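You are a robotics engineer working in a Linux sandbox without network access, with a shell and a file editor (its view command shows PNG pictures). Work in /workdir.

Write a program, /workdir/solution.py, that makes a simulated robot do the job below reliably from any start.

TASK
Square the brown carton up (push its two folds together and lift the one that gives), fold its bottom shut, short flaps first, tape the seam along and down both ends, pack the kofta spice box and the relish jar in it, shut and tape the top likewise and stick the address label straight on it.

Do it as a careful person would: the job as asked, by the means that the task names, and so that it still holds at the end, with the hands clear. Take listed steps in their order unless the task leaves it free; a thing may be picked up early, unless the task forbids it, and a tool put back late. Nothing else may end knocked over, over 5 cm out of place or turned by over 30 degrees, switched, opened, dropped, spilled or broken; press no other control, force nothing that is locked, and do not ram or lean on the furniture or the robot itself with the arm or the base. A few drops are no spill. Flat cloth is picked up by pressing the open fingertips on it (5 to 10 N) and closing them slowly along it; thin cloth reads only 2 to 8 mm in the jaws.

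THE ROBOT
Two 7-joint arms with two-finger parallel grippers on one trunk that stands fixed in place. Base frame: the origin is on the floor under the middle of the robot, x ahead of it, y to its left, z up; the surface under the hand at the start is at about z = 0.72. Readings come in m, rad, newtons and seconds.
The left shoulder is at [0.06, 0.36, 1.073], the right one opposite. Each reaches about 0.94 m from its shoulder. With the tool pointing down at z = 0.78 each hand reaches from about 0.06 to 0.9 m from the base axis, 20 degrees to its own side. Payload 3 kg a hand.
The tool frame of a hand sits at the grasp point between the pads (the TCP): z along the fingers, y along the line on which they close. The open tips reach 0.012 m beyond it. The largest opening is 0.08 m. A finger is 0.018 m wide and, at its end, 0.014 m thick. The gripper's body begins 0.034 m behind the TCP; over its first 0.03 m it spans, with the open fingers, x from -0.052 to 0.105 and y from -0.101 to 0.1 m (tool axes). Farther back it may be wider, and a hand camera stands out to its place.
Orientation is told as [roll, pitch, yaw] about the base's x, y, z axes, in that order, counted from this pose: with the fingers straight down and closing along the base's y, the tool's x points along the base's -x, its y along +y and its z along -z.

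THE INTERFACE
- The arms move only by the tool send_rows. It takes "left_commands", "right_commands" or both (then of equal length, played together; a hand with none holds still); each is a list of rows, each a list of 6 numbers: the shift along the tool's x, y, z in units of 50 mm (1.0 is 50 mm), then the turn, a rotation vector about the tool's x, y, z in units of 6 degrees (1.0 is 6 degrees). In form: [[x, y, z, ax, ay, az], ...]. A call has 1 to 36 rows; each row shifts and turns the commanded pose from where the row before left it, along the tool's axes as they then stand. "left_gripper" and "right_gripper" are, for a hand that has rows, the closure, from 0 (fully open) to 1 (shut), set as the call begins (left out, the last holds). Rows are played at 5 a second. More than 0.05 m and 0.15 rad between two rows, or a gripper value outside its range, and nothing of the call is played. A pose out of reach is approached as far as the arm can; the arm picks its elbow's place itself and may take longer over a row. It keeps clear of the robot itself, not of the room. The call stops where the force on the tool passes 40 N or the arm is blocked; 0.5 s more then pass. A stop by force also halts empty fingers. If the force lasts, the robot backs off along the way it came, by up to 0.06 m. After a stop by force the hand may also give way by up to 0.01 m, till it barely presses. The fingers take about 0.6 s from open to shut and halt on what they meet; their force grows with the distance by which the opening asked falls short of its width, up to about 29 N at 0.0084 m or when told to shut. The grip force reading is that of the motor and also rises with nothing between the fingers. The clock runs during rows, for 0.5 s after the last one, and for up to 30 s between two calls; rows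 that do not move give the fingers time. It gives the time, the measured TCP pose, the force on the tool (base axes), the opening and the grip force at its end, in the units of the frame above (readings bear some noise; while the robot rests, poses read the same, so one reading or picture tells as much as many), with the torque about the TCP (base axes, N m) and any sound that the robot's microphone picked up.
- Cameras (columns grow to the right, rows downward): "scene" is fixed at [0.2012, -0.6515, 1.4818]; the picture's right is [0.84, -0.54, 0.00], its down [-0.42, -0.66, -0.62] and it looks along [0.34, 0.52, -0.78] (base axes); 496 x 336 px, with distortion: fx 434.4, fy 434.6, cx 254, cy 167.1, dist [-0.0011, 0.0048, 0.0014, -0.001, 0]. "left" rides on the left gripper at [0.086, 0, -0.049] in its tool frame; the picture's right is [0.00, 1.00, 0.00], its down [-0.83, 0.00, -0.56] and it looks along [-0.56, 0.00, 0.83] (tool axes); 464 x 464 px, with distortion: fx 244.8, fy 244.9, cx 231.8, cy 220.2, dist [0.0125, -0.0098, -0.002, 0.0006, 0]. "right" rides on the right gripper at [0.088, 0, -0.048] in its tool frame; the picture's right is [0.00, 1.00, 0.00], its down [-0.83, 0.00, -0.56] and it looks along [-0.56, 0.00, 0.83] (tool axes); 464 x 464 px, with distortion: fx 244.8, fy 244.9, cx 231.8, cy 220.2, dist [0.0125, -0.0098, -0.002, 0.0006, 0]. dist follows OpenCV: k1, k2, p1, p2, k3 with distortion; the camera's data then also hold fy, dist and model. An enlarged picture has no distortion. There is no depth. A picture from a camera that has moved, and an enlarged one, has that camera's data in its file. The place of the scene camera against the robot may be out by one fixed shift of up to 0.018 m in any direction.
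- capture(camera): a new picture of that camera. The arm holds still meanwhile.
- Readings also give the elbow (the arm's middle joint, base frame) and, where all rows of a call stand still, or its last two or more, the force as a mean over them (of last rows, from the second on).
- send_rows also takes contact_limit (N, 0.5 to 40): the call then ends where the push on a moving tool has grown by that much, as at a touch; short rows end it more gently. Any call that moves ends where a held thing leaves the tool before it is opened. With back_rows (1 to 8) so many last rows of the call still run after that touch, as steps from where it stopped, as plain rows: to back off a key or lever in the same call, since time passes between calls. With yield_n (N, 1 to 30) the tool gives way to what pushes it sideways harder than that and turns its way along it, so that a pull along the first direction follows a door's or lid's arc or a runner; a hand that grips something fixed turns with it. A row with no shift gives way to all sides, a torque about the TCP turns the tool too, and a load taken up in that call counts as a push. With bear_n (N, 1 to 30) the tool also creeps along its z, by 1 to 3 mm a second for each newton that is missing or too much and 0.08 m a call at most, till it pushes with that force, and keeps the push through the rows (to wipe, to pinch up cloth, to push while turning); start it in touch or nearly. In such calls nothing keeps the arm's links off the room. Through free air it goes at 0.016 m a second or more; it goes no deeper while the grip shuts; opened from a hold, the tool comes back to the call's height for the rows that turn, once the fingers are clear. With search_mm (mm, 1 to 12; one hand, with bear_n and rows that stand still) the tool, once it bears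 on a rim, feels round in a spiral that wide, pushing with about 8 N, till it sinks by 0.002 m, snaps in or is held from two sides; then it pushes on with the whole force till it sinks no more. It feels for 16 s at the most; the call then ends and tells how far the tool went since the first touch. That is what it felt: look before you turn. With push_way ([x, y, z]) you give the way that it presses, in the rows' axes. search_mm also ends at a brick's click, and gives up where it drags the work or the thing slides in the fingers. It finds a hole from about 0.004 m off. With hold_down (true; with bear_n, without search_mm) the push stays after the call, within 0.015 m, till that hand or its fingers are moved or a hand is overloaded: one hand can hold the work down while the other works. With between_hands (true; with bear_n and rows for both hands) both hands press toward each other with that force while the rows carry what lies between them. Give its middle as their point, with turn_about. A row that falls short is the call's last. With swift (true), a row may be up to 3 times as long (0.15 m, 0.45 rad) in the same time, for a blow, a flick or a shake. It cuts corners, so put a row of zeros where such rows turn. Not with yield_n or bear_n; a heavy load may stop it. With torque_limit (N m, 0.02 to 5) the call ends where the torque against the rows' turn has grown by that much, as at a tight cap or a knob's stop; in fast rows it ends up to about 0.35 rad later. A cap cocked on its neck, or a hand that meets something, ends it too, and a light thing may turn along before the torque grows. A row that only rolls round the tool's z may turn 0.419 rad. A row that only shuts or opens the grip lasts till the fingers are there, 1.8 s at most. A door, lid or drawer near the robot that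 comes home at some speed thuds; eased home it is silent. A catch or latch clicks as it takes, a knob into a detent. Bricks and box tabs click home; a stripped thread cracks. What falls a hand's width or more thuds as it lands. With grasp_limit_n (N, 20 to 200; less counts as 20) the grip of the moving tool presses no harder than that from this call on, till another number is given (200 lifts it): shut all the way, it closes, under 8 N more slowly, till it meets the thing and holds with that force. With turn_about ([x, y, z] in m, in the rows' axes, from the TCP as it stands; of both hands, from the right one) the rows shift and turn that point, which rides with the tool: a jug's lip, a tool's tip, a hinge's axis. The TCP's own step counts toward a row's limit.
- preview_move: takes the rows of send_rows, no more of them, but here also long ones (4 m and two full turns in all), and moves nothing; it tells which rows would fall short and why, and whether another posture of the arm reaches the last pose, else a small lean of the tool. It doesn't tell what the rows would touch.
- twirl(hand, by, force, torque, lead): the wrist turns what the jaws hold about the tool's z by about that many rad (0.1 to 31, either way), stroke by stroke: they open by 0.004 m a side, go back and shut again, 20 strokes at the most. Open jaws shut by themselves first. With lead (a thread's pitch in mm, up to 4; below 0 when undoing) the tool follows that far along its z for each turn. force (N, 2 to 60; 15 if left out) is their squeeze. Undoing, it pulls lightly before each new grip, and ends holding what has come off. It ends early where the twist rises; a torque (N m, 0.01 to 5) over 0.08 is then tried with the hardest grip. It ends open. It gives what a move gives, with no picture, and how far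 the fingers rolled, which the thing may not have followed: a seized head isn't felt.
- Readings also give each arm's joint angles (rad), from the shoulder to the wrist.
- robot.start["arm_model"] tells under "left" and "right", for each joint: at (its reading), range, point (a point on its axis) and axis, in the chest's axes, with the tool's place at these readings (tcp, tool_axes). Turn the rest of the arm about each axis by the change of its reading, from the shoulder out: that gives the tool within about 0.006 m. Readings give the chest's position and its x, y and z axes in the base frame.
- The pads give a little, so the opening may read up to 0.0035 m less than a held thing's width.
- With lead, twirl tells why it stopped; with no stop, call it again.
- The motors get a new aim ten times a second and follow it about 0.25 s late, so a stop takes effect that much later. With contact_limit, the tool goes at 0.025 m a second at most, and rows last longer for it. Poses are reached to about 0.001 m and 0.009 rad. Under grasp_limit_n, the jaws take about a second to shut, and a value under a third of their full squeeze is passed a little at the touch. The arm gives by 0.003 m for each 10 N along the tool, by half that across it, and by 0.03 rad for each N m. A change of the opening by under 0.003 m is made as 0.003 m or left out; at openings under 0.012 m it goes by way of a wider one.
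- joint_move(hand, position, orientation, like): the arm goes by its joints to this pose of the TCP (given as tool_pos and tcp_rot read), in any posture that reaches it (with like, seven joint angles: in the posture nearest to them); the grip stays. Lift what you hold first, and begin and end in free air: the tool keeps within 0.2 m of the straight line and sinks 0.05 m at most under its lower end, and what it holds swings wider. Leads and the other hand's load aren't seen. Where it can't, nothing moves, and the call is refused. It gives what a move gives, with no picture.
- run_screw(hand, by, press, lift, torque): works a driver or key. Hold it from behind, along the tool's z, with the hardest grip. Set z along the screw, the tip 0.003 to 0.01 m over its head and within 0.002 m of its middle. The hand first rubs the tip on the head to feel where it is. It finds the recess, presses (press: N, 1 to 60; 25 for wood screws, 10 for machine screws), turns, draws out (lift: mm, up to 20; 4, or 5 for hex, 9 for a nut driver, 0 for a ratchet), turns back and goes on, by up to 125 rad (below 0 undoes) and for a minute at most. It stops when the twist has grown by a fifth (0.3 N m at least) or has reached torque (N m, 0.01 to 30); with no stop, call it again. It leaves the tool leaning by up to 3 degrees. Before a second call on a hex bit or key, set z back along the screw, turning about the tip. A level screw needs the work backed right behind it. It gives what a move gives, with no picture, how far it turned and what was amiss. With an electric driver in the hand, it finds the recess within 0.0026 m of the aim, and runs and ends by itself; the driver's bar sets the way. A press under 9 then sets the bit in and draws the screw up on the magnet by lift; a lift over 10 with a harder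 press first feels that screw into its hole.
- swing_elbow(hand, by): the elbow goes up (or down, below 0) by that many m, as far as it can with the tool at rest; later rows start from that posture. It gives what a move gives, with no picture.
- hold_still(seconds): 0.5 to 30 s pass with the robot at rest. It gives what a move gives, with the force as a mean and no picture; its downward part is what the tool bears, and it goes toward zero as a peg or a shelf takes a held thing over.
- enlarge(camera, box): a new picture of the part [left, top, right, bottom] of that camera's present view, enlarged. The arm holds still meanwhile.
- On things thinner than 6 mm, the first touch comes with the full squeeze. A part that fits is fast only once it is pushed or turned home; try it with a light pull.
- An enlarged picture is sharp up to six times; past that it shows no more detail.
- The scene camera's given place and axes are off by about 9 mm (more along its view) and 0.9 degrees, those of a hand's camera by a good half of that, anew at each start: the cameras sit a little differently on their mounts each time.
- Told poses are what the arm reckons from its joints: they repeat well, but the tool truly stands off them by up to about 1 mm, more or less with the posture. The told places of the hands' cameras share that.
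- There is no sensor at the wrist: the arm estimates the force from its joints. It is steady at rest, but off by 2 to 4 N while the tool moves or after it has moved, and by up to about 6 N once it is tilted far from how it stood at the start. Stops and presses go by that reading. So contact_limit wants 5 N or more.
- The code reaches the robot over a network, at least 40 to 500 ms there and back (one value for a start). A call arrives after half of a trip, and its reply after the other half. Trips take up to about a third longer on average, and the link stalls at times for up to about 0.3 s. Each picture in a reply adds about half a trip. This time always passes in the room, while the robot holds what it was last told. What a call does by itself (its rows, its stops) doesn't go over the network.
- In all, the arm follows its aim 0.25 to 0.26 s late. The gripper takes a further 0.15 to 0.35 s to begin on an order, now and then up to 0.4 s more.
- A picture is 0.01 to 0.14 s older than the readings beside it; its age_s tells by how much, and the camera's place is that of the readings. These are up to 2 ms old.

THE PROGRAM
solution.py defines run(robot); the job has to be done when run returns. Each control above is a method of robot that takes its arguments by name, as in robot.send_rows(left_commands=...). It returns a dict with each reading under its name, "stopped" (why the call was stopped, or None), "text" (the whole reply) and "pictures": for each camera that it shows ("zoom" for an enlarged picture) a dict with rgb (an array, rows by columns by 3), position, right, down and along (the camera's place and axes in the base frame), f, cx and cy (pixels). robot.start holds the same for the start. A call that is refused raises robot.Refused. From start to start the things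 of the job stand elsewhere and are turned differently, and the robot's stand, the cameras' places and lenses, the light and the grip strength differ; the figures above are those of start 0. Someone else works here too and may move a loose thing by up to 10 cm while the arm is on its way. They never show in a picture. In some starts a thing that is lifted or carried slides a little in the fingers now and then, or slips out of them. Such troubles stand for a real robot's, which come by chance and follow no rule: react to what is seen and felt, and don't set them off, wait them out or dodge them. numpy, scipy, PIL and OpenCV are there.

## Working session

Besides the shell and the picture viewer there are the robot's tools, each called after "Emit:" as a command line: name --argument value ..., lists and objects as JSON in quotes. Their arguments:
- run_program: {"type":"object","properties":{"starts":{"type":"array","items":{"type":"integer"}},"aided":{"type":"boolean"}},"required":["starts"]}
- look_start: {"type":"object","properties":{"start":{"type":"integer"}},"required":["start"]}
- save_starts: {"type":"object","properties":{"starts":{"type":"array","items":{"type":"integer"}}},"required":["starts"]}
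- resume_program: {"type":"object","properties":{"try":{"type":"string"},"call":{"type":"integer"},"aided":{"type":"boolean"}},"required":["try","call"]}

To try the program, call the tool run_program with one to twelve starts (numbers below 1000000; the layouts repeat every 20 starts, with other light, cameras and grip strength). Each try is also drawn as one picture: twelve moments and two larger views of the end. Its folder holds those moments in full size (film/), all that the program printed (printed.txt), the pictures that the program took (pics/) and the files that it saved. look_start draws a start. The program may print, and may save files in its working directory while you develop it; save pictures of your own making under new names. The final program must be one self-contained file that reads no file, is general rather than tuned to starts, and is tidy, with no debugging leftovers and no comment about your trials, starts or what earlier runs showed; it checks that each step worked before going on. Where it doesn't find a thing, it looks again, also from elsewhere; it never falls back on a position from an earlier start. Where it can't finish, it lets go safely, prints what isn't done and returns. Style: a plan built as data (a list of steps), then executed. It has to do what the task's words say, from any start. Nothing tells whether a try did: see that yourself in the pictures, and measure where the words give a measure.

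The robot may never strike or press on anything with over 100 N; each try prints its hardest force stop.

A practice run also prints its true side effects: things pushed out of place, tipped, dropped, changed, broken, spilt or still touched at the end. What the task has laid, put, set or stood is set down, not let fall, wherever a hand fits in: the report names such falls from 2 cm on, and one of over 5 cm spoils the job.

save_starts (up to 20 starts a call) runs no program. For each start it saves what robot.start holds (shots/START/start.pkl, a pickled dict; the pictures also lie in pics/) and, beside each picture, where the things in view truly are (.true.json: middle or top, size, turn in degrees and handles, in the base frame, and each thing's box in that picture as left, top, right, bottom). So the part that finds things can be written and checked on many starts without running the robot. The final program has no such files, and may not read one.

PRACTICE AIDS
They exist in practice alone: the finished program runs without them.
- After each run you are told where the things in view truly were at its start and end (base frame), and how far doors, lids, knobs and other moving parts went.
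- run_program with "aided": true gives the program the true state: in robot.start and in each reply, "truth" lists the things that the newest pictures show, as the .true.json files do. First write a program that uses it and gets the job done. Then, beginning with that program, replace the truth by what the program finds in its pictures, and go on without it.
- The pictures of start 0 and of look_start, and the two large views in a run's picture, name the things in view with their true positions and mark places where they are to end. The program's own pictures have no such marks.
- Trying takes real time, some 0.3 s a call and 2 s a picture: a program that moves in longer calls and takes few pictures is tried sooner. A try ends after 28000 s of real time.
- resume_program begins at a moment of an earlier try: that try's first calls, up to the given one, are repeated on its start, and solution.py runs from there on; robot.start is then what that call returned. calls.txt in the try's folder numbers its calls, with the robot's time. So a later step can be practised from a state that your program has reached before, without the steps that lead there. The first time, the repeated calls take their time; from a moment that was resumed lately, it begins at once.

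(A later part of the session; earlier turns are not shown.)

```bash
cd /workdir/dev; cat src/y_plan.py; cat src/m_close.py; cat x_drop2.txt; cat x_stop.txt
```

```text
# ---------------------------------------------------------------- the plan

class Step(NamedTuple):
    name: str
    action: Callable
    done: Callable          # tells from the latest pictures whether the step has worked
    back: int = 0           # how many earlier steps are checked again before another try
    tries: int = 3


def seen(what):
    return lambda job: what in job.seen_done


def at_spot(job, spot, shift, twist):
    return job.carton.distance(job.spots[spot]) < shift and abs(job.carton.yaw - job.spots[spot].yaw) < twist


def folded(flaps, least=-90, most=135):
    return lambda job: all(least < job.flaps[which] < most for which in flaps)


def ready_to_shut(job):
    return folded(LONG, -25)(job) and (folded(SHORT, 45)(job) or job.flaps[list(LONG)].max() > 25)


PLAN = [
    Step("look over the table", survey, seen("survey")),
    Step("make room", clear_room, room_is_clear, tries=6),
    Step("lay the flat carton clear", slide_flat, lambda job: job.shear > 6 or at_spot(job, "square", 0.008, 4), 1, 5),
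    Step("square the carton up", square_up, lambda job: job.shear > 60, 2, 4),
    Step("stand it bottom up", stand_up, lambda job: job.rim, 1),
    Step("true its corners", true_up, lambda job: job.shear > 88.5, tries=6),
    Step("fold the bottom's short flaps", fold_short_flaps_together, folded(SHORT, 50), 1, 4),
    Step("turn it for taping", turn_to_work, lambda job: at_spot(job, "work", 0.015, 6) or folded(LONG, 20)(job)),
    Step("fold the bottom's long flaps", fold_long_flaps, folded(LONG, 25), 1),
    Step("tape the bottom", tape_seam, seen(RIM_INVERTED), tries=7),
    Step("turn it upright", turn_over, lambda job: job.rim == RIM_UPRIGHT),
    Step("spread the top open", splay_long_flaps, folded(LONG, most=-42)),
    Step("pack the spice box", partial(pack, name="box", side=1), seen("box"), tries=5),
    Step("pack the relish jar", partial(pack, name="jar", side=-1), seen("jar"), tries=5),
    Step("fold the top's far short flap", partial(fold_short_flap, hand="right", which=FAR_END), folded([FAR_END], 50)),
    Step("fold the top's near short flap", partial(fold_short_flap, hand="left", which=NEAR_END), folded([NEAR_END], 50)),
    Step("raise the top's long flaps", raise_long_flaps, ready_to_shut, 5),
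    Step("fold the top's long flaps", fold_long_flaps, folded(LONG, 25), 1),
    Step("tape the top", tape_seam, seen(RIM_UPRIGHT), tries=7),
    Step("make room for labelling", push_aside, lambda job: max(labelling_shift(job)) < 0.015),
    Step("peel the label off", peel_label, lambda job: job.label_in_hand, tries=4),
    Step("lay the label on the lid", lay_label, lambda job: not job.label_in_hand, tries=2),
    Step("press the label on", press_label, seen("label"), tries=2),
]


def put_back(job):
    """Sets down what is still held, where it was to go."""
    arms, (name, hand, rest) = job.arms, job.held
    if not still_held(job):
        release(job)
    elif name == "gun" and np.linalg.norm(arms.aim[hand].p - rest.p) > 0.02:
        lay_gun_back(job, spare=0.09)
    else:
        if arms.aim[hand].p[2] > rest.p[2] + 0.05:
            arms.rise(hand, height=0.98)
            arms.fly(hand, rest.at_height(0.98), step=0.035, spin=6)
        set_down(job, rest)


def let_go(job):
    """Empties the hands, at worst right where they are, and takes them up."""
    arms = job.arms
    for _ in range(3):
        with suppress(Trouble):
            if job.held:
                put_back(job)
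    if job.held:
        _, hand, rest = job.held
        with suppress(Trouble):
            arms.go(hand, arms.aim[hand].at_height(rest.p[2]), contact_limit=8)
        release(job)
    for hand in HANDS:
        with suppress(Trouble):
            arms.rise(hand)
    for hand in HANDS:
        with suppress(Trouble):
            if arms.aim[hand].p[2] < 1.0:                 # it couldn't go straight up
                arms.go(hand, arms.aim[hand].moved(heading(yaw_of(PARK[hand].p - arms.aim[hand].p)) * 0.05))
                arms.rise(hand)


def take_stock(job):
    """Lets go, and looks where the carton is now, and the jar or the box if it has been in a hand."""
    let_go(job)
    if "survey" in job.seen_done:
        job.park()
        job.find_carton()
        for name in {"jar", "box"} - set(job.shapes) - job.seen_done:
            if job.inside is None or not now_inside(job, name):
                job.seek(name)


def perform(job, step):
    try:
        if max(map(job.arms.twist, HANDS)) > 25:
            job.park()
        step.action(job)
    except TROUBLES as trouble:
        print(f"Trouble on trying to {step.name}: {trouble}")
        try:
            take_stock(job)
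        except TROUBLES:
            take_stock(job)


def run(robot):
    job, number, tried = Job(robot), 0, Counter()
    try:
        while number < len(PLAN):
            step = PLAN[number]
            if step.done(job):
                number += 1
                continue
            tried[number] += 1
            require(tried[number] <= step.tries, "it doesn't work")
            perform(job, step)
            if not step.done(job):
                number -= step.back
        print("The carton is packed, taped and labelled.")
    except TROUBLES as trouble:
        let_go(job)
        print(f"Stopped, as {trouble}. Not done:", "; ".join(step.name for step in PLAN[number:]))

# ---------------------------------------------------------------- steps: flaps and tape

def fold_by_edge(job, hand, flap):
    """Takes a long flap by its edge and folds it flat; the push is mostly downward, so the carton stays put."""
    arms, start = job.arms, min(flap.angle, 55)

    def on_edge(angle, push=0.0015):
        return flap.on_edge(angle, hand_axes(flap.out, lean=np.interp(angle, (-20, 0, 60), (33, 25, 35))), push)

    arms.fly(hand, on_edge(start, -0.008).raised(0.05), on_edge(start, -0.008), grip=1, step=0.03, rest=1)
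    arms.go(hand, on_edge(start), step=0.005, rest=2)
    arms.go(hand, *map(on_edge, np.arange(start + 3, 60, 3)), step=0.005)
    arms.go(hand, *[flap.on_face(angle, radius, hand_axes(flap.out, lean=38))
                    for angle, radius in ((65, 0.062), (75, 0.05), (85, 0.045), (92, 0.042))], step=0.006, rest=2)


def fold_long_flaps(job):
    """The left hand holds the short flaps down while the right folds one long flap; then it folds the other."""
    arms, carton = job.arms, job.carton
    left, right = job.flap(LEFT_SIDE), job.flap(RIGHT_SIDE)
    holding = tip_at(carton.at(0, 0.03, job.rim - 0.008), hand_axes(carton.across, lean=12))
    waiting = Pose(right.hinge + right.out * 0.08 + Z * 0.17, hand_axes(right.out, lean=25))
    arms.fly_both([holding.raised(0.14), waiting], grips=(0, 1))
    if left.angle < 25:
        arms.go("left", holding.raised(0.06), step=0.03)
        arms.go("left", holding, step=0.006, rest=2)
        fold_by_edge(job, "right", right)
        arms.go("left", holding.raised(0.04), holding.raised(0.13), step=0.02)
        fold_by_edge(job, "left", left)
    else:
        fold_by_edge(job, "left", left)
        fold_by_edge(job, "right", right)
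    arms.go_both([arms.aim[hand].moved(Z * 0.09 + flap.out * 0.02) for hand, flap in zip(HANDS, (left, right))], step=0.015)
    job.measure_standing((45, 85, 45, 85))


def hold_seam(job, along):
    """The left fingers, one on each long flap, press them flat."""
    pose = astride_seam(job.carton, job.rim, along)
    job.arms.fly("left", pose.moved(Z * 0.11 + job.carton.across * 0.03), pose.raised(0.055), grip=0)
    job.arms.go("left", pose, step=0.006, rest=1)


def way_to_give(job):
    """How far to the right of its home the gun is to lie, so that the hands can turn the carton over."""
    room = job.carton.at(z=0) + working_room(job.carton.yaw)
    return max(GUN_ASIDE, key=lambda way: min(clearance(room, blocks_of("gun", job.rightward(job.gun_home, way))), 0.025))


def lay_gun_back(job, spare=0.0):
    """Takes the gun off the carton sideways and carries it back, low over the table but for the height to spare."""
    arms, (_, _, rest) = job.arms, job.held
    start, carton = arms.aim["right"].raised(spare), job.carton
    along, across, _ = (start.p - carton.at()) @ carton.axes
    way_out = max(0, 0.15 + across)
    beside = start.moved(-carton.across * way_out - carton.along * np.clip(along, 0, way_out))
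    arms.go("right", start, beside, *[pose.raised(spare) for pose in skimming(beside, rest)], step=0.035, spin=6)
    set_down(job, rest)


def tape_seam(job):
    """Runs the gun up the far end, along the seam and down the near end, cuts the tape and lays the gun back."""
    if "gun" not in job.shapes:
        retrieve_gun(job)
    arms, carton = job.arms, job.carton
    aside = Pose(carton.at(0, 0.26, job.rim + 0.17), hand_axes(carton.across))
    wall, top = END + ROLLER_RADIUS, CARD / 2 + ROLLER_RADIUS

    def roll(*ways, **options):
        arms.go("right", *[gun_on(carton, job.rim, *way) for way in ways], **options)

    arms.fly_both([astride_seam(carton, job.rim, -0.09).moved(Z * 0.17 + carton.across * 0.06), PARK["right"]], grips=(0, None))
    grasp = take(job, "gun", "right", moving_grasps)
    job.gun_home = job.gun_home or job.rightward(job.places["gun"], -job.gun_aside)
    job.gun_aside = way_to_give(job) if job.rim == RIM_INVERTED else 0.0
    resting = job.rightward(job.gun_home, job.gun_aside)
    job.held = ("gun", "right", moving_grasps("gun", resting)[0])
    handle = handle_in(job.look("right"))
    above = gun_on(carton, job.rim, wall + 0.015, 0.04, 84)
    beside = above.moved(-(carton.across + carton.along) * 0.16)
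    arms.go("right", grasp.raised(0.003), *skimming(grasp, beside), step=0.035, spin=6)
    hold_seam(job, -0.09)
    for pose in (beside, above):
        arms.go("right", pose, step=0.035, rest=1)
        require(not has_slid(handle, handle_in(job.look("right"))), "the gun has slid in the fingers")
    arms.lift_elbow("right", 0.1)

    roll((wall + 0.012, -0.06, 84), step=0.02)
    roll((wall - 0.009, -0.06, 84), (wall - 0.011, -0.04, 78), (wall - 0.013, -0.02, 74), (wall - 0.014, -0.005, 74),
         step=0.004, rest=1)
    roll((wall + 0.004, 0, 76), (wall, 0.021, 82), (0.102, 0.021, 85), step=0.005)
    roll((0.102, top - 0.002, 85), (0.082, top - 0.003, 85), step=0.003, rest=1)
    arms.go("left", arms.aim["left"].raised(0.08))
    arms.fly("left", aside)
    roll((0.078, top - 0.004, 60), (0.07, top - 0.005, 50), step=0.005, spin=4)
    roll((0, top - 0.005, 50), (-0.085, top - 0.005, 42), step=0.008)
    hold_seam(job, 0.05)
    roll((-0.11, top - 0.004, 40), (-0.124, top - 0.003, 40), (-0.132, 0.003, 40), (-0.132, -0.008, 40), step=0.004)
    roll((0.006 - wall, -0.006, 38), (0.011 - wall, -0.03, 35), (0.016 - wall, -0.058, 33), step=0.005)
    arms.heard = ""
    roll((0.008 - wall, -0.058, 46), (0.001 - wall, -0.058, 57), spin=3, rest=2)
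    roll((-wall - 0.02, -0.058, 50), step=0.015)
    if "snap" not in arms.heard:
        roll((-wall - 0.02, 0.05, 50), step=0.015)
    arms.go("left", arms.aim["left"].raised(0.12), step=0.03)
    lay_gun_back(job)
    job.note("gun", resting)
    job.gun_home = None
    views = job.watch(carton.at(z=job.rim), (carton.yaw + 28, carton.yaw - 140))
    job.measure_standing(SHUT, views=views)
    require(tape_shows(views, job.carton, job.rim), "the tape doesn't lie as it should")
    job.seen_done.add(job.rim)


def splay_long_flaps(job):
    """Bends the long flaps outward, to make way for the hand that packs."""
    arms = job.arms
    flaps = job.flap(LEFT_SIDE), job.flap(RIGHT_SIDE)

    def inside(angle, gap=0.0):
        return [flap.on_face(angle, 0.062, hand_axes(flap.out, lean=15), -1, gap) for flap in flaps]

    start = max(flap.angle for flap in flaps)
    arms.fly_both([pose.raised(0.06) for pose in inside(start, 0.012)], grips=(1, 1), rest=2)
    arms.go_both(inside(start, 0.012), step=0.03)
    arms.go_both(*map(inside, np.linspace(start, -100, 11)), step=0.008, rest=1)
    arms.go_both(*map(inside, (-80, -60, -40)), step=0.025)
    job.inside = interior(job.measure_standing((-50, 0, -50, 0)), job.carton)


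def fold_short_flap(job, hand, which):
    """One hand folds a short top flap in, past level, so that it springs back no farther than half way."""
    arms, flap = job.arms, job.flap(which)
    camera_way, start = job.carton.across * (1 if hand == "left" else -1), flap.angle

    def folding(angle, push=0.0015):
        R = turn(np.cross(Z, camera_way), -8) @ hand_axes(camera_way, flap.out, np.clip(90 - angle, 0, 25))
        radius = np.interp(angle, (105, 120), (0.062, 0.052))
        return flap.on_edge(angle, R, push) if angle < 66 else flap.on_face(angle, radius, R)

    arms.fly_both([folding(start, -0.008).raised(0.07) if each == hand else PARK[each] for each in HANDS], grips=(1, 1))
    arms.go(hand, folding(start, -0.008), step=0.03, rest=1)
    arms.go(hand, folding(start), step=0.005, rest=2)
    arms.go(hand, *map(folding, np.linspace(start, 120, 40)), step=0.006, rest=2)
    arms.go(hand, *map(folding, (100, 80)), folding(50, -0.01), folding(50, -0.01).raised(0.08), step=0.02)
    job.measure_standing(np.where(np.arange(4) == which, 62, job.flaps))


def raise_long_flaps(job):
    """Both hands stand the splayed long flaps up again."""
    arms = job.arms
    flaps = job.flap(LEFT_SIDE), job.flap(RIGHT_SIDE)

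    def outside(angle, gap=0.0):
        return [flap.beside_edge(angle, gap) for flap in flaps]

    start = min(flap.angle for flap in flaps)
    arms.fly_both([pose.raised(0.1) for pose in outside(start, 0.016)], outside(start, 0.016), grips=(1, 1))
    arms.go_both(*map(outside, np.linspace(start, 5, 12)), step=0.007, rest=2)
    arms.go_both(outside(-20), outside(-40), step=0.02)
    job.measure_standing((-16, 62, -16, 62))
_slid0=has_slid
def has_slid(*a):
    job=_st['job']; _st['n']=_st.get('n',0)+1
    rng=np.random.default_rng(int(abs(job.mounts['right'][0])*1e7)); u,h,w=rng.random(),rng.uniform(0,.08),rng.random()
    if not _st.get('dropped') and (job.rim==RIM_UPRIGHT or w<.6):
        _st['dropped']=1
        arms=job.arms; pose=arms.aim['right'].raised(-h*(job.rim==RIM_INVERTED))
        if u>.8: pose=arms.aim['right'].moved((job.carton.across+job.carton.along)*.16*rng.uniform(.2,.8))
        arms.go('right',pose,step=.035,rest=1)
        arms.go('right',grip=.66,rest=8); job.held=None
        arms.robot.capture(camera='scene'); g=TRUTH.get('red tape gun'); log('DROPPED',job.rim==RIM_UPRIGHT,f'{u:.2f} {h:.2f}',_r(g['centre'],1000),g['yaw'],g['tilt'])
        raise Trouble('dropped')
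    return _slid0(*a)
View.share=_share0
_look_gun0=look_for_gun
def look_for_gun(job,near):
    r=_look_gun0(job,near); job.arms.robot.capture(camera='scene'); g=TRUTH.get('red tape gun')
    log('LIE',r[0],_r(r[1][:2],1000),f'{wrap(r[1].yaw):.0f} true',_r(g['centre'],1000),g['yaw'],g['tilt']); return r
_take0=take
def take(job,name,hand,grasps):
    g=_take0(job,name,hand,grasps)
    if name=='gun' and grasps is moving_grasps:
        job.arms.robot.capture(camera='scene'); log('TAKEN',TRUTH.get('red tape gun')); let_go(job); raise KeyError('end')
    return g
View.share=_share0
_look_gun0=look_for_gun
def look_for_gun(job,near):
    r=_look_gun0(job,near); job.arms.robot.capture(camera='scene'); g=TRUTH.get('red tape gun')
    log('LIE',r[0],_r(r[1][:2],1000),f'{r[1].yaw:.0f} true',_r(g['centre'],1000),g['yaw'],g['tilt']); return r
PLAN[9]=PLAN[9]._replace(tries=2); FULL=PLAN
```

```bash
cd /workdir/dev; ls ../ | head -50; ls ../runs 2>/dev/null | tail -30; cat gl.sh; cat build.py
```

```text
dev
m0.png
m1.png
pics
runs
shots
solution.py
start0
134_start277
134_start278
134_start279
135_start320
135_start321
135_start322
135_start323
135_start324
135_start326
135_start328
135_start330
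135_start333
135_start335
135_start336
135_start339
136_start322
137_start321
138_start321
139_start321
140_start340
140_start343
140_start344
140_start346
140_start348
140_start350
140_start353
140_start355
140_start356
140_start359
141_start348
#!/bin/bash
grep -v "look v\|   fit\|drift" ../runs/$1/log.txt | grep -v "^[0-9]* [0-9]*s \(seek:\|look_for_gun:\|park\|untwist\|watch\|rise\|take_posture\)" | sed 's/STOP stopped in row \([0-9]*\) (right hand): the force on the tool/STOP r\1/; s/ by as much as was asked; the//; s/<retrieve_gun:[0-9]*//' | cut -c1-${W:-150} | head -${2:-40}
"""build.py final | build.py [upto] [try step]"""
import sys,glob,pickle,base64,numpy as np
src=''.join(open(f).read().rstrip('\n')+'\n\n' for f in sorted(glob.glob('/workdir/dev/src/[a-y]_*.py'))).rstrip('\n')+'\n'
a=sys.argv[1:]
if a[:1]!=['final']:
    upto=int(a[0]) if a else 99; first=0; state=''; call=0
    if len(a)>1:
        first=int(a[-1]); call,st=pickle.load(open(f'/workdir/runs/{a[1]}/state{a[2]}.pkl','rb')); state=base64.b64encode(pickle.dumps(st)).decode()
        print('resume',a[1],'call',call)
    m=pickle.load(open('/workdir/shots/1/start.pkl','rb'))['arm_model']
    jr={h:np.array(m[h]['range']).T.tolist() for h in ('left','right')}
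    src+=f"\nUPTO={upto}; FIRST={first}; CALL0={call}; STATE={state!r}; SAVE_VIEWS=True; AIDED_LOOK=True; JOINT_RANGES={jr}\n"+open('/workdir/dev/tail.py').read()
    import os
    if os.path.exists('/workdir/dev/extra.py'): src+=open('/workdir/dev/extra.py').read()
compile(src,'solution.py','exec'); open('/workdir/solution.py','w').write(src); print(len(src.split('\n')),'lines')
```

```bash
cd /workdir/dev; for s in 346 355 356; do echo == $s; W=200 ./gl.sh 140_start$s 400 | grep -A22 "^DROPPED"; done
```

```text
== 346
DROPPED False 0.23 0.03 731 -208 769 -140.0 90
!! TROUBLE Trouble('dropped') 2339
   cpu 5s  carton=(0.557,-0.162,20)[-0,-0,-0] label=(0.695,0.131,0)[0,1,0] gun=(0.564,-0.555,11)[-230,-310,-29] leaflet=(0.852,-0.200,0)[-0,0,0] jar=(0.550,0.330,0)[0,1] box=(0.476,0.191,3)[1,-1,0] sh
== 9 tape the bottom (call 160)
LIE gun on edge 725 -217 -139 true 731 -208 769 -140.0 90
176 404s drag_gun:1864 |R 770 -167 1031 F -2 -0 -0 w0.0 e9 | = right hand out of reach, approached as far as the arm can: row 24 (row 24: the arm is stretched; short by 0.011 m and 0.122 rad)
!! TROUBLE Trouble('right hand out of reach, approached as far as the arm can: row 24 (row 24: the arm is stretched; short by 0.011 m and 0.122 rad)') 840
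   cpu 9s  carton=(0.557,-0.161,20)[0,-0,-0] label=(0.695,0.131,0)[0,1,0] gun=(0.564,-0.555,11)[-230,-310,-29] leaflet=(0.852,-0.200,0)[-2,0,0] jar=(0.550,0.330,0)[0,1] box=(0.476,0.191,3)[1,-1,0] sh 
== 9 tape the bottom (call 183)
LIE gun on edge 725 -216 -139 true 731 -208 769 -140.0 90
199 453s drag_gun:1864 |R 770 -166 1030 F -3 -1 0 w0.0 e7 | = right hand out of reach, approached as far as the arm can: row 24 (row 24: the arm is stretched; short by 0.012 m and 0.14 rad)
!! TROUBLE Trouble('right hand out of reach, approached as far as the arm can: row 24 (row 24: the arm is stretched; short by 0.012 m and 0.14 rad)') 840
   cpu 10s  carton=(0.557,-0.161,20)[0,-0,-0] label=(0.695,0.131,0)[0,1,0] gun=(0.564,-0.555,11)[-230,-310,-29] leaflet=(0.852,-0.200,0)[-2,0,0] jar=(0.550,0.330,0)[0,1] box=(0.476,0.191,3)[1,-1,0] sh
== 9 tape the bottom (call 206)
LIE gun on edge 725 -216 -139 true 731 -208 769 -140.0 90
222 502s drag_gun:1864 |R 771 -166 1031 F -3 -1 2 w0.0 e10 | = right hand out of reach, approached as far as the arm can: row 24 (row 24: the arm is stretched; short by 0.011 m and 0.122 rad)
!! TROUBLE Trouble('right hand out of reach, approached as far as the arm can: row 24 (row 24: the arm is stretched; short by 0.011 m and 0.122 rad)') 840
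   cpu 11s  carton=(0.558,-0.161,20)[0,-0,-0] label=(0.695,0.131,0)[0,1,0] gun=(0.564,-0.555,11)[-230,-310,-29] leaflet=(0.852,-0.200,0)[-2,0,0] jar=(0.550,0.330,0)[0,1] box=(0.476,0.191,3)[1,-1,0] sh
== 9 tape the bottom (call 229)
LIE gun on edge 725 -217 -139 true 731 -208 769 -140.0 90
245 552s drag_gun:1864 |R 770 -168 1031 F -1 -1 0 w0.0 e13 | = right hand out of reach, approached as far as the arm can: row 24 (row 24: the arm is stretched; short by 0.009 m and 0.105 rad)
!! TROUBLE Trouble('right hand out of reach, approached as far as the arm can: row 24 (row 24: the arm is stretched; short by 0.009 m and 0.105 rad)') 840
   cpu 10s  carton=(0.558,-0.161,20)[0,-0,-0] label=(0.695,0.131,0)[0,1,0] gun=(0.564,-0.555,11)[-230,-310,-29] leaflet=(0.852,-0.200,0)[-2,0,0] jar=(0.550,0.330,0)[0,1] box=(0.476,0.191,3)[1,-1,0] sh
== 355
DROPPED False 0.78 0.01 715 -240 769 -144.0 90
!! TROUBLE Trouble('dropped') 2339
   cpu 4s  carton=(0.566,-0.144,15)[2,0,-0] label=(0.759,0.028,-4)[1,2,-0] gun=(0.657,-0.681,29)[-265,-358,-7] leaflet=(0.864,-0.272,4)[-0,5,1] jar=(0.579,0.241,0)[-0,3] box=(0.671,0.151,-0)[0,2,-0] s
== 9 tape the bottom (call 185)
LIE gun on edge 709 -246 -143 true 715 -240 769 -144.0 90
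!! TROUBLE Trouble("the right hand can't get at the gun") 50
   cpu 10s  carton=(0.566,-0.145,15)[2,-0,-0] label=(0.759,0.028,-4)[1,2,-0] gun=(0.657,-0.681,29)[-265,-358,-7] leaflet=(0.864,-0.272,4)[-0,5,1] jar=(0.579,0.241,0)[-0,3] box=(0.671,0.151,-0)[0,2,-0]
== 9 tape the bottom (call 207)
!! TROUBLE Trouble('right hand out of reach, approached as far as the arm can: row 8 (row 8: the arm is stretched; short by 0.004 m and 0.0 rad)') 840
   cpu 8s  carton=(0.566,-0.144,15)[2,0,0] label=(0.759,0.028,-4)[1,2,-0] gun=(0.657,-0.681,29)[-265,-358,-7] leaflet=(0.864,-0.272,4)[-0,5,1] jar=(0.579,0.241,0)[-0,3] box=(0.671,0.151,-0)[0,2,-0] sh
== 9 tape the bottom (call 227)
LIE gun on edge 710 -245 -144 true 715 -240 769 -144.0 90
!! TROUBLE Trouble("the right hand can't get at the gun") 50
   cpu 10s  carton=(0.565,-0.144,15)[2,1,-0] label=(0.759,0.028,-4)[1,2,-0] gun=(0.657,-0.681,29)[-265,-358,-7] leaflet=(0.864,-0.272,4)[-0,5,1] jar=(0.579,0.241,0)[-0,3] box=(0.671,0.151,-0)[0,2,-0] 
== 9 tape the bottom (call 249)
LIE gun on edge 710 -245 -143 true 715 -240 769 -144.0 90
!! TROUBLE Trouble("the right hand can't get at the gun") 50
   cpu 11s  carton=(0.565,-0.144,15)[2,0,-0] label=(0.759,0.028,-4)[1,2,-0] gun=(0.657,-0.681,29)[-265,-358,-7] leaflet=(0.864,-0.272,4)[-0,5,1] jar=(0.579,0.241,0)[-0,3] box=(0.671,0.151,-0)[0,2,-0] 
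== 9 tape the bottom (call 271)
LIE gun on edge 710 -245 -144 true 715 -240 769 -144.0 90
!! TROUBLE Trouble("the right hand can't get at the gun") 50
   cpu 10s  carton=(0.566,-0.144,15)[2,0,-0] label=(0.759,0.028,-4)[1,2,-0] gun=(0.657,-0.681,29)[-265,-358,-7] leaflet=(0.864,-0.272,4)[-0,5,1] jar=(0.579,0.241,0)[-0,3] box=(0.671,0.151,-0)[0,2,-0] 
== 9 tape the bottom (call 293)
== 356
DROPPED False 0.52 0.03 741 -253 769 -153.0 90
!! TROUBLE Trouble('dropped') 2339
   cpu 4s  carton=(0.584,-0.146,21)[-2,1,1] label=(0.803,0.135,6)[-2,1,0] gun=(0.699,-0.491,34)[-169,-173,7] leaflet=(0.912,-0.122,0)[-7,-8,0] jar=(0.669,0.151,0)[-3,1] box=(0.578,0.300,45)[-2,1,0] sh
== 9 tape the bottom (call 172)
!! TROUBLE Trouble('right hand out of reach, approached as far as the arm can: row 8 (row 8: the arm is stretched; short by 0.009 m and 0.0 rad)') 840
   cpu 7s  carton=(0.584,-0.146,20)[-2,1,0] label=(0.803,0.135,6)[-2,1,0] gun=(0.699,-0.491,34)[-169,-173,7] leaflet=(0.912,-0.122,0)[-7,-8,0] jar=(0.669,0.151,0)[-3,1] box=(0.578,0.300,45)[-2,1,0] sh
== 9 tape the bottom (call 192)
!! TROUBLE Trouble('right hand out of reach, approached as far as the arm can: row 8 (row 8: the arm is stretched; short by 0.009 m and 0.0 rad)') 840
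   cpu 8s  carton=(0.584,-0.147,21)[-2,0,1] label=(0.803,0.135,6)[-2,1,0] gun=(0.699,-0.491,34)[-169,-173,7] leaflet=(0.912,-0.122,0)[-7,-8,0] jar=(0.669,0.151,0)[-3,1] box=(0.578,0.300,45)[-2,1,0] sh
== 9 tape the bottom (call 212)
!! TROUBLE Trouble('right hand out of reach, approached as far as the arm can: row 8 (row 8: the arm is stretched; short by 0.01 m and 0.0 rad)') 840
   cpu 8s  carton=(0.584,-0.147,21)[-2,0,1] label=(0.803,0.135,6)[-2,1,0] gun=(0.699,-0.491,34)[-169,-173,7] leaflet=(0.912,-0.122,0)[-7,-8,0] jar=(0.669,0.151,0)[-3,1] box=(0.578,0.300,45)[-2,1,0] sh
== 9 tape the bottom (call 232)
!! TROUBLE Trouble('right hand out of reach, approached as far as the arm can: row 8 (row 8: the arm is stretched; short by 0.011 m and 0.0 rad)') 840
   cpu 7s  carton=(0.584,-0.146,21)[-2,1,1] label=(0.803,0.135,6)[-2,1,0] gun=(0.699,-0.491,34)[-169,-173,7] leaflet=(0.912,-0.122,0)[-7,-8,0] jar=(0.669,0.151,0)[-3,1] box=(0.578,0.300,45)[-2,1,0] sh
== 9 tape the bottom (call 252)
!! TROUBLE Trouble('right hand out of reach, approached as far as the arm can: row 8 (row 8: the arm is stretched; short by 0.01 m and 0.0 rad)') 840
   cpu 9s  carton=(0.584,-0.146,21)[-2,0,1] label=(0.803,0.135,6)[-2,1,0] gun=(0.699,-0.491,34)[-169,-173,7] leaflet=(0.912,-0.122,0)[-7,-8,0] jar=(0.669,0.151,0)[-3,1] box=(0.578,0.300,45)[-2,1,0] sh
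== 9 tape the bottom (call 272)
!! TROUBLE Trouble('right hand out of reach, approached as far as the arm can: row 8 (row 8: the arm is stretched; short by 0.01 m and 0.0 rad)') 840
   cpu 8s  carton=(0.584,-0.146,20)[-2,1,0] label=(0.803,0.135,6)[-2,1,0] gun=(0.699,-0.491,34)[-169,-173,7] leaflet=(0.912,-0.122,0)[-7,-8,0] jar=(0.669,0.151,0)[-3,1] box=(0.578,0.300,45)[-2,1,0] sh
```

```bash
cd /workdir/dev; for s in 348 359; do echo == $s; W=230 ./gl.sh 140_start$s 400 | grep -A26 "^DROPPED"; done; cat tail.py | head -70
```

```text
== 348
DROPPED True 0.21 0.04 663 -377 747 -153.0 176
!! TROUBLE Trouble('dropped') 2339
   cpu 4s  carton=(0.475,-0.222,30)[1,-1,0] label=(0.544,0.104,7)[1,1,0] gun=(0.492,-0.574,9)[-201,-166,-18] leaflet=(0.726,-0.134,2)[2,2,0] jar=(0.532,0.295,0)[36,558] box=(0.390,0.165,113)[360,-77,-7] sh 91 fl 48 82 52 79 | c 43
== 18 tape the top (call 296)
LIE overturned gun 666 -377 -152 true 663 -377 747 -153.0 176
315 712s drag_gun:1864 |R 632 -394 886 F 2 -0 1 w0.0 e6 j7:0.29 | = 
316 717s drag_gun:1865 |R 632 -394 792 F 2 -0 -0 w0.0 e7 j7:0.25 | =  STOP r21 changed
317 718s drag_gun:1866 |R 633 -403 790 F -0 -1 2 w10.1 e7 j7:0.27 | =  STOP r3 passed its limit at 40 N (the reading *gun 667 -386 749 y-153 t180
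!! TROUBLE Trouble('stopped in row 3 (right hand): the force on the tool passed its limit at 40 N (the readings are from after the stop); the commanded pose is now the measured one') 840
   cpu 10s  carton=(0.475,-0.222,30)[1,-1,0] label=(0.544,0.104,7)[1,1,0] gun=(0.492,-0.574,9)[-208,-155,-18] leaflet=(0.726,-0.134,2)[-50,17,-12] jar=(0.532,0.295,0)[36,558] box=(0.390,0.165,113)[360,-77,-7] sh 91 fl 49 84 53 80 
== 18 tape the top (call 325)
LIE overturned gun 676 -386 -152 true 672 -387 747 -153.0 176
344 767s drag_gun:1864 |R 643 -404 886 F 3 -1 -0 w0.0 e5 j7:0.14 | = 
345 772s drag_gun:1865 |R 644 -404 792 F 2 -2 2 w0.0 e1 j7:0.21 | =  STOP r21 changed
346 773s drag_gun:1866 |R 645 -413 792 F 4 -2 2 w0.0 e1 j7:0.23 | =  STOP r3 passed its limit at 40 N (the reading *gun 678 -398 748 y-154 t177
!! TROUBLE Trouble('stopped in row 3 (right hand): the force on the tool passed its limit at 40 N (the readings are from after the stop); the commanded pose is now the measured one') 840
   cpu 8s  carton=(0.475,-0.222,30)[1,-1,0] label=(0.544,0.104,7)[1,1,0] gun=(0.492,-0.574,9)[-213,-143,-17] leaflet=(0.726,-0.134,2)[-50,17,-12] jar=(0.532,0.295,0)[36,558] box=(0.390,0.165,113)[360,-77,-7] sh 91 fl 48 81 49 82 |
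== 18 tape the top (call 354)
LIE overturned gun 682 -398 -153 true 679 -398 747 -154.0 176
373 821s drag_gun:1864 |R 650 -416 888 F 1 -1 -0 w0.0 e5 j7:0.16 | = 
374 826s drag_gun:1865 |R 650 -416 792 F 4 -0 0 w0.0 e3 j7:0.19 | =  STOP r21 changed
375 827s drag_gun:1866 |R 651 -424 790 F -0 -1 0 w10.1 e3 j7:0.21 | =  STOP r3 passed its limit at 40 N (the reading *gun 681 -408 749 y-154 t180
!! TROUBLE Trouble('stopped in row 3 (right hand): the force on the tool passed its limit at 40 N (the readings are from after the stop); the commanded pose is now the measured one') 840
   cpu 8s  carton=(0.475,-0.222,30)[1,-1,0] label=(0.544,0.104,7)[1,1,0] gun=(0.492,-0.574,9)[-218,-132,-17] leaflet=(0.726,-0.134,2)[-50,17,-12] jar=(0.532,0.295,0)[36,558] box=(0.390,0.165,113)[360,-77,-7] sh 91 fl 48 79 49 80 |
== 18 tape the top (call 383)
LIE overturned gun 687 -409 -154 true 685 -408 748 -154.0 177
402 876s drag_gun:1864 |R 655 -426 888 F 2 -0 -0 w0.0 e5 j7:0.18 | = 
== 359
DROPPED False 0.40 0.01 657 -429 747 -173.0 176
!! TROUBLE Trouble('dropped') 2339
   cpu 5s  carton=(0.525,-0.189,20)[0,1,1] label=(0.641,0.093,7)[-0,1,0] gun=(0.574,-0.637,-7)[-56,-217,-14] leaflet=(0.816,-0.332,4)[-2,-10,0] jar=(0.520,0.299,0)[-1,2] box=(0.466,0.148,152)[0,-0,-0] sh 87 fl 55 90 52 77 | c 503 
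== 9 tape the bottom (call 157)
LIE overturned gun 658 -429 -172 true 657 -429 747 -173.0 176
173 413s drag_gun:1864 |R 622 -433 885 F 0 1 3 w0.0 e4 j7:0.23 | = 
174 418s drag_gun:1865 |R 622 -433 792 F -0 1 2 w0.0 e4 j7:0.22 | =  STOP r21 changed
175 420s drag_gun:1866 |R 627 -460 790 F -0 1 2 w6.2 e4 j7:0.27 | =  STOP r4 passed its limit at 40 N (the reading *gun 663 -454 749 y-173 t180
!! TROUBLE Trouble('stopped in row 4 (right hand): the force on the tool passed its limit at 40 N (the readings are from after the stop); the commanded pose is now the measured one') 840
   cpu 9s  carton=(0.525,-0.188,19)[-0,1,0] label=(0.641,0.093,7)[-0,1,0] gun=(0.574,-0.637,-7)[-66,-192,-14] leaflet=(0.816,-0.332,4)[-2,-10,0] jar=(0.520,0.299,0)[-1,2] box=(0.466,0.148,152)[0,-0,-0] sh 87 fl 54 88 52 80 | c 503
== 9 tape the bottom (call 183)
LIE overturned gun 665 -455 -172 true 664 -455 747 -173.0 176
199 474s drag_gun:1864 |R 629 -461 886 F -0 3 3 w0.0 e4 j7:0.27 | = 
200 479s drag_gun:1865 |R 630 -461 791 F -1 1 4 w0.0 e5 j7:0.23 | =  STOP r21 changed
201 481s drag_gun:1866 |R 636 -533 790 F -2 0 2 w0.0 e5 | =  STOP r8 passed its limit at 40 N (the reading *gun 673 -525 749 y-171 t180
!! TROUBLE Trouble('stopped in row 8 (right hand): the force on the tool passed its limit at 40 N (the readings are from after the stop); the commanded pose is now the measured one') 840
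   cpu 10s  carton=(0.524,-0.188,19)[-0,2,0] label=(0.641,0.093,7)[-0,1,0] gun=(0.574,-0.637,-7)[-86,-123,-16] leaflet=(0.816,-0.332,4)[-2,-10,0] jar=(0.520,0.299,0)[-1,2] box=(0.466,0.148,152)[0,-0,-0] sh 88 fl 54 86 53 84 | c 50
== 9 tape the bottom (call 209)
LIE overturned gun 675 -526 -170 true 675 -526 747 -171.0 176
225 534s drag_gun:1864 |R 640 -532 886 F 1 1 3 w0.0 e3 j7:0.22 | = 
226 540s drag_gun:1865 |R 640 -533 792 F 0 2 1 w0.0 e3 j7:0.22 | =  STOP r22 changed
227 541s drag_gun:1866 |R 641 -541 790 F -1 0 3 w0.0 e3 j7:0.24 | =  STOP r3 passed its limit at 40 N (the reading *gun 678 -536 749 y-171 t180
!! TROUBLE Trouble('stopped in row 3 (right hand): the force on the tool passed its limit at 40 N (the readings are from after the stop); the commanded pose is now the measured one') 840
   cpu 9s  carton=(0.525,-0.188,19)[-0,2,0] label=(0.641,0.093,7)[-0,1,0] gun=(0.574,-0.637,-7)[-91,-113,-16] leaflet=(0.816,-0.332,4)[-2,-10,0] jar=(0.520,0.299,0)[-1,2] box=(0.466,0.148,152)[0,-0,-0] sh 88 fl 55 85 52 82 | c 503
== 9 tape the bottom (call 235)
LIE overturned gun 678 -537 -171 true 679 -536 748 -171.0 178
251 594s drag_gun:1864 |R 640 -544 888 F -2 1 3 w0.0 e3 j7:0.24 | = 

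# ======== development tail
import os, sys, pickle, time, base64, traceback
np.set_printoptions(precision=4, suppress=True, linewidth=200)
TRUTH={}; _log=open('log.txt','w'); _st=dict(calls=CALL0,pic=0,job=None,step=0)
def log(*a): print(*a,file=_log,flush=True)
def _r(v,k=1,f='.0f'): return ' '.join('?' if x is None else format(x*k,f) for x in v)
def tcarton(full=False):
    T=TRUTH; c=T.get('brown carton')
    if not c: return ''
    f=lambda n: T.get('brown carton '+n,{}).get('now'); S=('left','right','front','back')
    w=f('left wall') or f('right wall')
    r=f"c {_r(c['centre'],1000)} y{c['yaw']:.0f} t{c['tilt']} w{_r([w])} b {_r([f(s+' bottom flap') for s in S])} t {_r([f(s+' top flap') for s in S])}".replace(' -0 ',' 0 ').replace(' -0 ',' 0 ').replace('b 90 90 90 90 ','')
    if r==_st.get('tc') and not full: return '='
    _st['tc']=r; return r
def _where():
    out=[]; f=sys._getframe(2)
    while f and f.f_code.co_name not in ('perform','_perform'):
        if f.f_code.co_name not in ('order','follow','go','go_both','fly','fly_both','picture','look','_look','look_from','<listcomp>','<dictcomp>') : out.append(f'{f.f_code.co_name}:{f.f_lineno}')
        f=f.f_back
    return '<'.join(out[:2])
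def swivel(h,o):
    R_=Rotation.from_euler('xyz',o[h+'_tcp_rot']).as_matrix()@FINGERS_DOWN; a=unit(vec(*o[h+'_tool_pos'])-R_[:,2]*.21-SHOULDER[h]); side=unit(np.cross(Z,a)); up=np.cross(a,side); e=vec(*o[h+'_elbow'])-SHOULDER[h]
    return np.degrees(np.arctan2(e@side*(1 if h=='left' else -1),e@up))
class Proxy:
    def __init__(s,robot): s._r=robot; s.start=robot.start; s.Refused=robot.Refused; s._note(robot.start)
    def _note(s,o):
        t=o.get('truth') or []
        for x in (t.get('things',[]) if isinstance(t,dict) else t): TRUTH[x['name']]=x
    def __getattr__(s,n):
        def call(**kw):
            o=getattr(s._r,n)(**kw); _st['calls']+=1; s._note(o); _st['last']=o
            if n not in ('capture','enlarge','preview_move'):
                m=f"{_st['calls']} {o['time']:.0f}s {_where()}"
                for h in HANDS:
                    if h+'_commands' in kw or kw.get('hand')==h:
                        q=vec(*o[h+'_joint angles']); lo,hi=JR[h]; g=np.minimum(q-lo,hi-q)
                        m+=f" |{h[0].upper()} {_r(o[h+'_tool_pos'],1000)} F {_r(o[h+'_wrist_force'])} w{o[h+'_width']*1000:.1f} e{swivel(h,o):.0f}"+(f" j{g.argmin()+1}:{g.min():.2f}" if g.min()<0.3 else '')+(f' tw{q[2]:.1f}' if abs(q[2])>.7 else '')
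                m+=' | '+tcarton()+' '+' '.join(l for l in o['text'].split('\n') if l.startswith('heard') or 'out of reach' in l and n!='swing_elbow')+(' STOP '+o['stopped'][:90] if o['stopped'] else '')
                J=_st['job']; H=J and J.held
                if H and H[0]!='carton':
                    g=TRUTH.get({'jar':'relish jar','box':'kofta spice box','gun':'red tape gun','overturned gun':'red tape gun'}[H[0]]); h=H[1]
                    if g and g is not _st.get('lastg'):
                        _st['lastg']=g; R_=Rotation.from_euler('xyz',o[h+'_tcp_rot']).as_matrix()@FINGERS_DOWN; d=R_.T@(vec(*g['centre'])-o[h+'_tool_pos'])
                        if np.abs(d-_st.get('inhand',9)).max()>0.0025: m+=f" inhand {_r(d,1000)} t{g.get('tilt')}"; _st['inhand']=d
                for n_ in ('kofta spice box','relish jar','red tape gun','address label','label feeder','leaflet'):
                    g=TRUTH.get(n_)
                    if g:
                        k_=n_.split()[-1]; now=vec(*g['centre']); old=_st.get(k_)
                        if old is not None and np.linalg.norm(now-old)>0.004 and not (H and H[0]==k_): m+=f" *{k_} {_r(now,1000)} y{g['yaw']:.0f} t{g.get('tilt')}"
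                        _st[k_]=now
                log(m)
            return o
        return call
_lo=vec(-2.86,-1.73,-2.86,0.105,-2.86,-0.576,-3.648); JR=JOINT_RANGES
_look0=Job.look; VIEWS=[]
def _look(job,hand):
    d_=job.arms.pose(hand).p-job.arms.aim[hand].p; a_=np.degrees(Rotation.from_matrix(job.arms.pose(hand).R.T@job.arms.aim[hand].R).magnitude())
    if np.linalg.norm(d_)>.0018 or a_>.7: log(f'   drift {hand} {_r(d_,1000,".1f")} {a_:.2f}')
    v=_look0(job,hand); _st['pic']+=1; name=f"v{_st['calls']:03d}{hand[0]}"
    if SAVE_VIEWS:
        p=dict(_st['last']['pictures'][hand]); p['rgb']=cv2.imencode('.png',p['rgb'])[1]
        pickle.dump(dict(p=p,T=dict(TRUTH),mount=job.mounts[hand],grey=v.grey,free=np.packbits(v.free),pose={h:tuple(job.arms.pose(h)) for h in HANDS},where=_where()),open(name+'.pkl','wb'))
    log('   look',name,_where()); return v
Job.look=_look
_fit0=fit_outline
def fit_outline(*a,**k):
    v,f=_fit0(*a,**k); w=_where()
    if not w.startswith(('find','refined','<genexpr>')): log('   fit',w,np.round(v,4),f'{f:.2f}')
    return v,f
```

```bash
cd /workdir/dev; cat src/h_scene.py; grep -n "ON_EDGE\|OVERTURNED\|ON_PLATE" src/d_things.py; cat ed.py
```

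```text
# ---------------------------------------------------------------- what is where

KEEPER = {"carton": "right", "gun": "right", "leaflet": "right", "label": "left", "jar": "left", "box": "left"}
PARK = {"left": Pose(vec(0.40, 0.25, 1.08), hand_axes(heading(135))),
        "right": Pose(vec(0.45, -0.52, 1.08), hand_axes(heading(-135)))}
PARK_JOINTS = {"left": [0.31, -0.61, 0.0, 2.63, 0.0, 1.12, -0.47], "right": [-0.39, -0.39, 0.0, 2.45, 0.0, 1.08, -1.18]}
ASIDE = {"left": Pose(vec(0.3, 0.68, 1.1), hand_axes(-X)),                   # while the other hand works on its side
         "right": Pose(vec(0.16, -0.76, 1.08), hand_axes(heading(-170)))}


class Job:
    """The arms, and what their cameras have shown so far."""

    def __init__(self, robot):
        self.arms = Arms(robot)
        self.mounts = {hand: np.zeros(6) for hand in HANDS}
        self.greys = dict.fromkeys(HANDS)
        self.table = None
        self.places, self.shapes = {}, {}          # of the things on the table
        self.spots = {}                            # where the carton is to be squared, stood up and worked on
        self.needed = None                         # points of the room that this takes
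        self.rim = None                            # height of the carton's upper hinges, once it stands
        self.shear, self.flaps = 2.0, OPEN         # the angle between its walls, and those of its upper flaps
        self.inside = None                         # how it looked inside when the last thing had been packed
        self.seen_done = set()                     # the things found, the seams taped, the things packed, the label stuck
        self.gun_home = None                       # where the gun belongs, until it has been laid back
        self.gun_aside = 0.0                       # how far to the right of there it was last laid
        self.barred = []                           # grasps on the way to which the hand has met something
        self.label_in_hand = False
        self.held = None                           # what is held, by which hand, and a pose to set it down in

    @property
    def carton(self):
        return self.places["carton"]

    def flap(self, which):
        return Flap.of(self.carton, self.rim, which, self.flaps[which])

    def note(self, name, place, shape=None):
        self.places[name], self.shapes[name] = place, shape or blocks_of(name, place)

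    def blocks_besides(self, *names):
        return [block for name, shape in self.shapes.items() if name not in names for block in shape]

    def table_margin(self, points):
        """How far the points lie inside the table's front and left edges."""
        return (((points - self.table.at()) @ self.table.axes)[..., :2] * (1, -1)).min()

    def rightward(self, place, way):
        """The place, shifted to the right along the table's front edge."""
        return Place(*(place.at() - self.table.across * way)[:2], place.yaw)

    def park(self):
        """Takes the hands out of the way, true to their aim and with the elbows on top, where they keep clear of each other."""
        with suppress(Trouble):
            self.arms.rise()
            self.arms.fly_both([PARK[hand] for hand in HANDS])
        for hand in HANDS:
            with suppress(Trouble):
                self.untwist(hand)

    def untwist(self, hand):
        try:
            self.arms.take_posture(hand, PARK[hand], PARK_JOINTS[hand])
        except Trouble:                            # it is easier from where the upper arm stands upright
            upright = SHOULDER[hand] + heading(yaw_of(PARK[hand].p - SHOULDER[hand])) * 0.47
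            self.arms.fly(hand, Pose(upright, PARK[hand].R))
            self.arms.lift_elbow(hand, 0.2)
            self.arms.take_posture(hand, PARK[hand], PARK_JOINTS[hand])

    def look(self, hand):
        view = View(self.arms.picture(hand), self.mounts[hand], self.greys[hand])
        self.greys[hand] = view.grey
        self.arms.settle(hand)
        for each in HANDS:
            view.hide(hand_blocks(self.arms.pose(each), self.arms.width(each), whole=each != hand))
        return view

    def look_from(self, hand, pose):
        self.arms.fly(hand, pose, rest=1)
        return self.look(hand)

    def seek(self, name, views=(), near=None, roughly=False):
        """Finds a thing in the views; failing that, from one lookout after another."""
        hand = KEEPER[name]
        side = 1 if hand == "left" else -1
        lookouts = [viewpoint(vec(x, y * side - 0.1, 1.17), vec(x + 0.12, y * side - 0.1, TABLE), 0)
                    for x, y in ((0.36, 0.2), (0.58, 0.2), (0.55, 0.42), (0.36, 0.42))]
        others = [face for block in self.blocks_besides(name) for face in block.faces()]
        place = find(name, views, near, others, roughly) if views else None
        for lookout in lookouts:
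            if place is None:
                self.arms.rise()
                self.arms.fly_both([lookout if each == hand else PARK[each] for each in HANDS], rest=1)
                place = find(name, [self.look(hand)], None, others, roughly)
        require(place, f"the {name} is nowhere to be seen")
        self.note(name, place)
        return place

    def confirm(self, name, hand):
        """Places the thing more exactly from close by. If it has been moved, looks for it and gives up the move."""
        before = self.places[name]
        values, found = fit_outline([self.look(hand)], LOOKS[name].outline, before, (0.01, 0.01, 5), (20, 12, 7, 4, 2.5))
        if found < 0.25 or before.distance(Place(*values)) > 0.012:
            self.arms.rise(hand, rest=1)
            self.seek(name, [self.look(hand)], near=before)
            raise Trouble(f"the {name} is not where it was")
        self.note(name, Place(*values))

    def watch(self, target, yaws=(135, -105)):
        """A view of the target from either side."""
        self.arms.rise(height=target[2] + 0.12)
        poses = [Pose(target + heading(yaw) * 0.17 + Z * 0.23, hand_axes(heading(yaw))) for yaw in yaws]
        self.arms.fly_both(list(map(within_reach, HANDS, poses)), grips=(int(self.label_in_hand), 0), rest=1)
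        return [self.look(hand) for hand in HANDS]

    def measure_lying(self, guess, shear):
        """Places the carton that lies on its side, and finds how far it is opened."""
        views = self.watch(guess.at(z=TABLE + 0.17))
        values, found = max((fit_outline(views, LYING, (*guess, start), (0.03, 0.03, 10, 15), (20, 12, 7, 4, 2.5))
                             for start in (shear, 55, 20)), key=lambda fit: fit[1])
        require(found > 0.3, "the carton doesn't lie as expected")
        place, self.shear = Place(*values[:3]), values[3]
        self.note("carton", place, [Block.standing(place, (-0.115, 0.15), (-0.127, 0.127), (0, 0.16))])

    def measure_standing(self, flaps=None, guess=None, views=None):
        """Places the standing carton, and finds the angles of its walls and upper flaps. Returns the views."""
        guess, flaps = guess or self.carton, self.flaps if flaps is None else flaps
        views = views or self.watch(guess.at(z=self.rim))
        values, found = fit_standing(views, self.rim, guess, self.shear, flaps)
        if found < 0.5:
            chart = Chart(guess.x + vec(-0.3, 0.3), guess.y + vec(-0.3, 0.3), 0.005)
            rough, _ = chart.best_place(chart.mean(views, lambda v: v.card, self.rim - 0.02) ** 2,
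                                        lambda p: [quad(p.at(-END, -SIDE), p.along * 2 * END, p.across * 2 * SIDE)],
                                        guess.yaw + np.arange(-40, 41, 8))
            values, found = max((values, found), fit_standing(views, self.rim, rough, self.shear, flaps), key=lambda fit: fit[1])
        require(found > 0.3, "the carton doesn't stand as expected")
        place, self.shear, self.flaps = Place(*values[:3]), values[3], values[4:]
        self.note("carton", place, [standing_block(place, self.rim, -min(self.flaps))])
        return views

    def find_carton(self):
        if self.rim:
            self.measure_standing(SHUT if self.rim in self.seen_done else None)
        elif self.shear > 6:
            self.measure_lying(self.carton, self.shear)
        else:
            middle = self.carton.at(0.075)
            middle[0] = min(middle[0], 0.68)
            self.arms.rise()
            self.seek("carton", [self.look_from("right", viewpoint(middle + vec(-0.11, 0, 0.36), middle, 0))], near=self.carton)


def survey(job):
    """Finds all things, and from several views of two of them, how the cameras sit on their mounts."""
    arms = job.arms
    job.shapes.clear()
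    job.greys = dict.fromkeys(HANDS)
    arms.fly_both([viewpoint(vec(0.42, y, 1.2), vec(0.56, y, TABLE), 0) for y in (0.12, -0.4)], grips=(0, 0), rest=1)
    views = {hand: [job.look(hand)] for hand in HANDS}
    carton = job.seek("carton", views["left"] + views["right"], roughly=True)
    label = job.seek("label", views["left"], roughly=True)
    for hand, side, target in (("right", 1, carton.at(0.075)), ("left", -1, (carton.at(-0.1) + label.at()) / 2)):
        target[0] = min(target[0], 0.66)
        for yaw, offset in ((0, vec(-0.12, 0.02, 0.33)), (90, vec(-0.03, -0.11, 0.36)), (160, vec(0.06, -0.05, 0.36))):
            views[hand].append(job.look_from(hand, viewpoint(target + offset * (1, side, 1), target, yaw * side)))
        arms.fly(hand, PARK[hand])
        job.mounts[hand] = fit_mount(views[hand], [(LYING, carton), (LABEL, label)])
    job.table = find_table(views["left"] + views["right"])
    for name in ("carton", "label", "gun", "leaflet", "jar", "box"):
        job.seek(name, views["left"] + views["right"] if name == "leaflet" else views[KEEPER[name]])
    job.seen_done.add("survey")
11:ON_PLATE, ON_EDGE, OVERTURNED = "gun", "gun on edge", "overturned gun"     # how it may lie after a fall
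110:    if name == ON_EDGE:
112:    if name in (ON_PLATE, OVERTURNED):
152:LIES = {ON_PLATE: GUN, OVERTURNED: GUN._replace(faces=overturned_gun_faces), ON_EDGE: GUN._replace(faces=edgewise_gun_faces)}
def rep(f,a,b,n=1):
    p='/workdir/dev/src/'+f.removesuffix('.py')+'.py'; s=open(p).read(); assert s.count(a)>=1,(f,a); open(p,'w').write(s.replace(a,b) if n==0 else s.replace(a,b,n))
def fn(f,name,new):
    """replace top-level function/class or method `name` by text `new`"""
    import re
    p='/workdir/dev/src/'+f.removesuffix('.py')+'.py'; s=open(p).read(); m=re.search(r'^( *)(def|class) '+name+r'\b',s,re.M); ind=m.group(1)
    e=re.compile(r'\n\n+(?= {0,%d}\S)'%len(ind)).search(s,m.end()); end=e.start() if e else len(s.rstrip('\n'))
    if not new.strip(): s=s[:m.start()]+s[e.end():] if e else s[:m.start()].rstrip('\n')+'\n'
    else: s=s[:m.start()]+new.strip('\n')+s[end:]
    open(p,'w').write(s)
```

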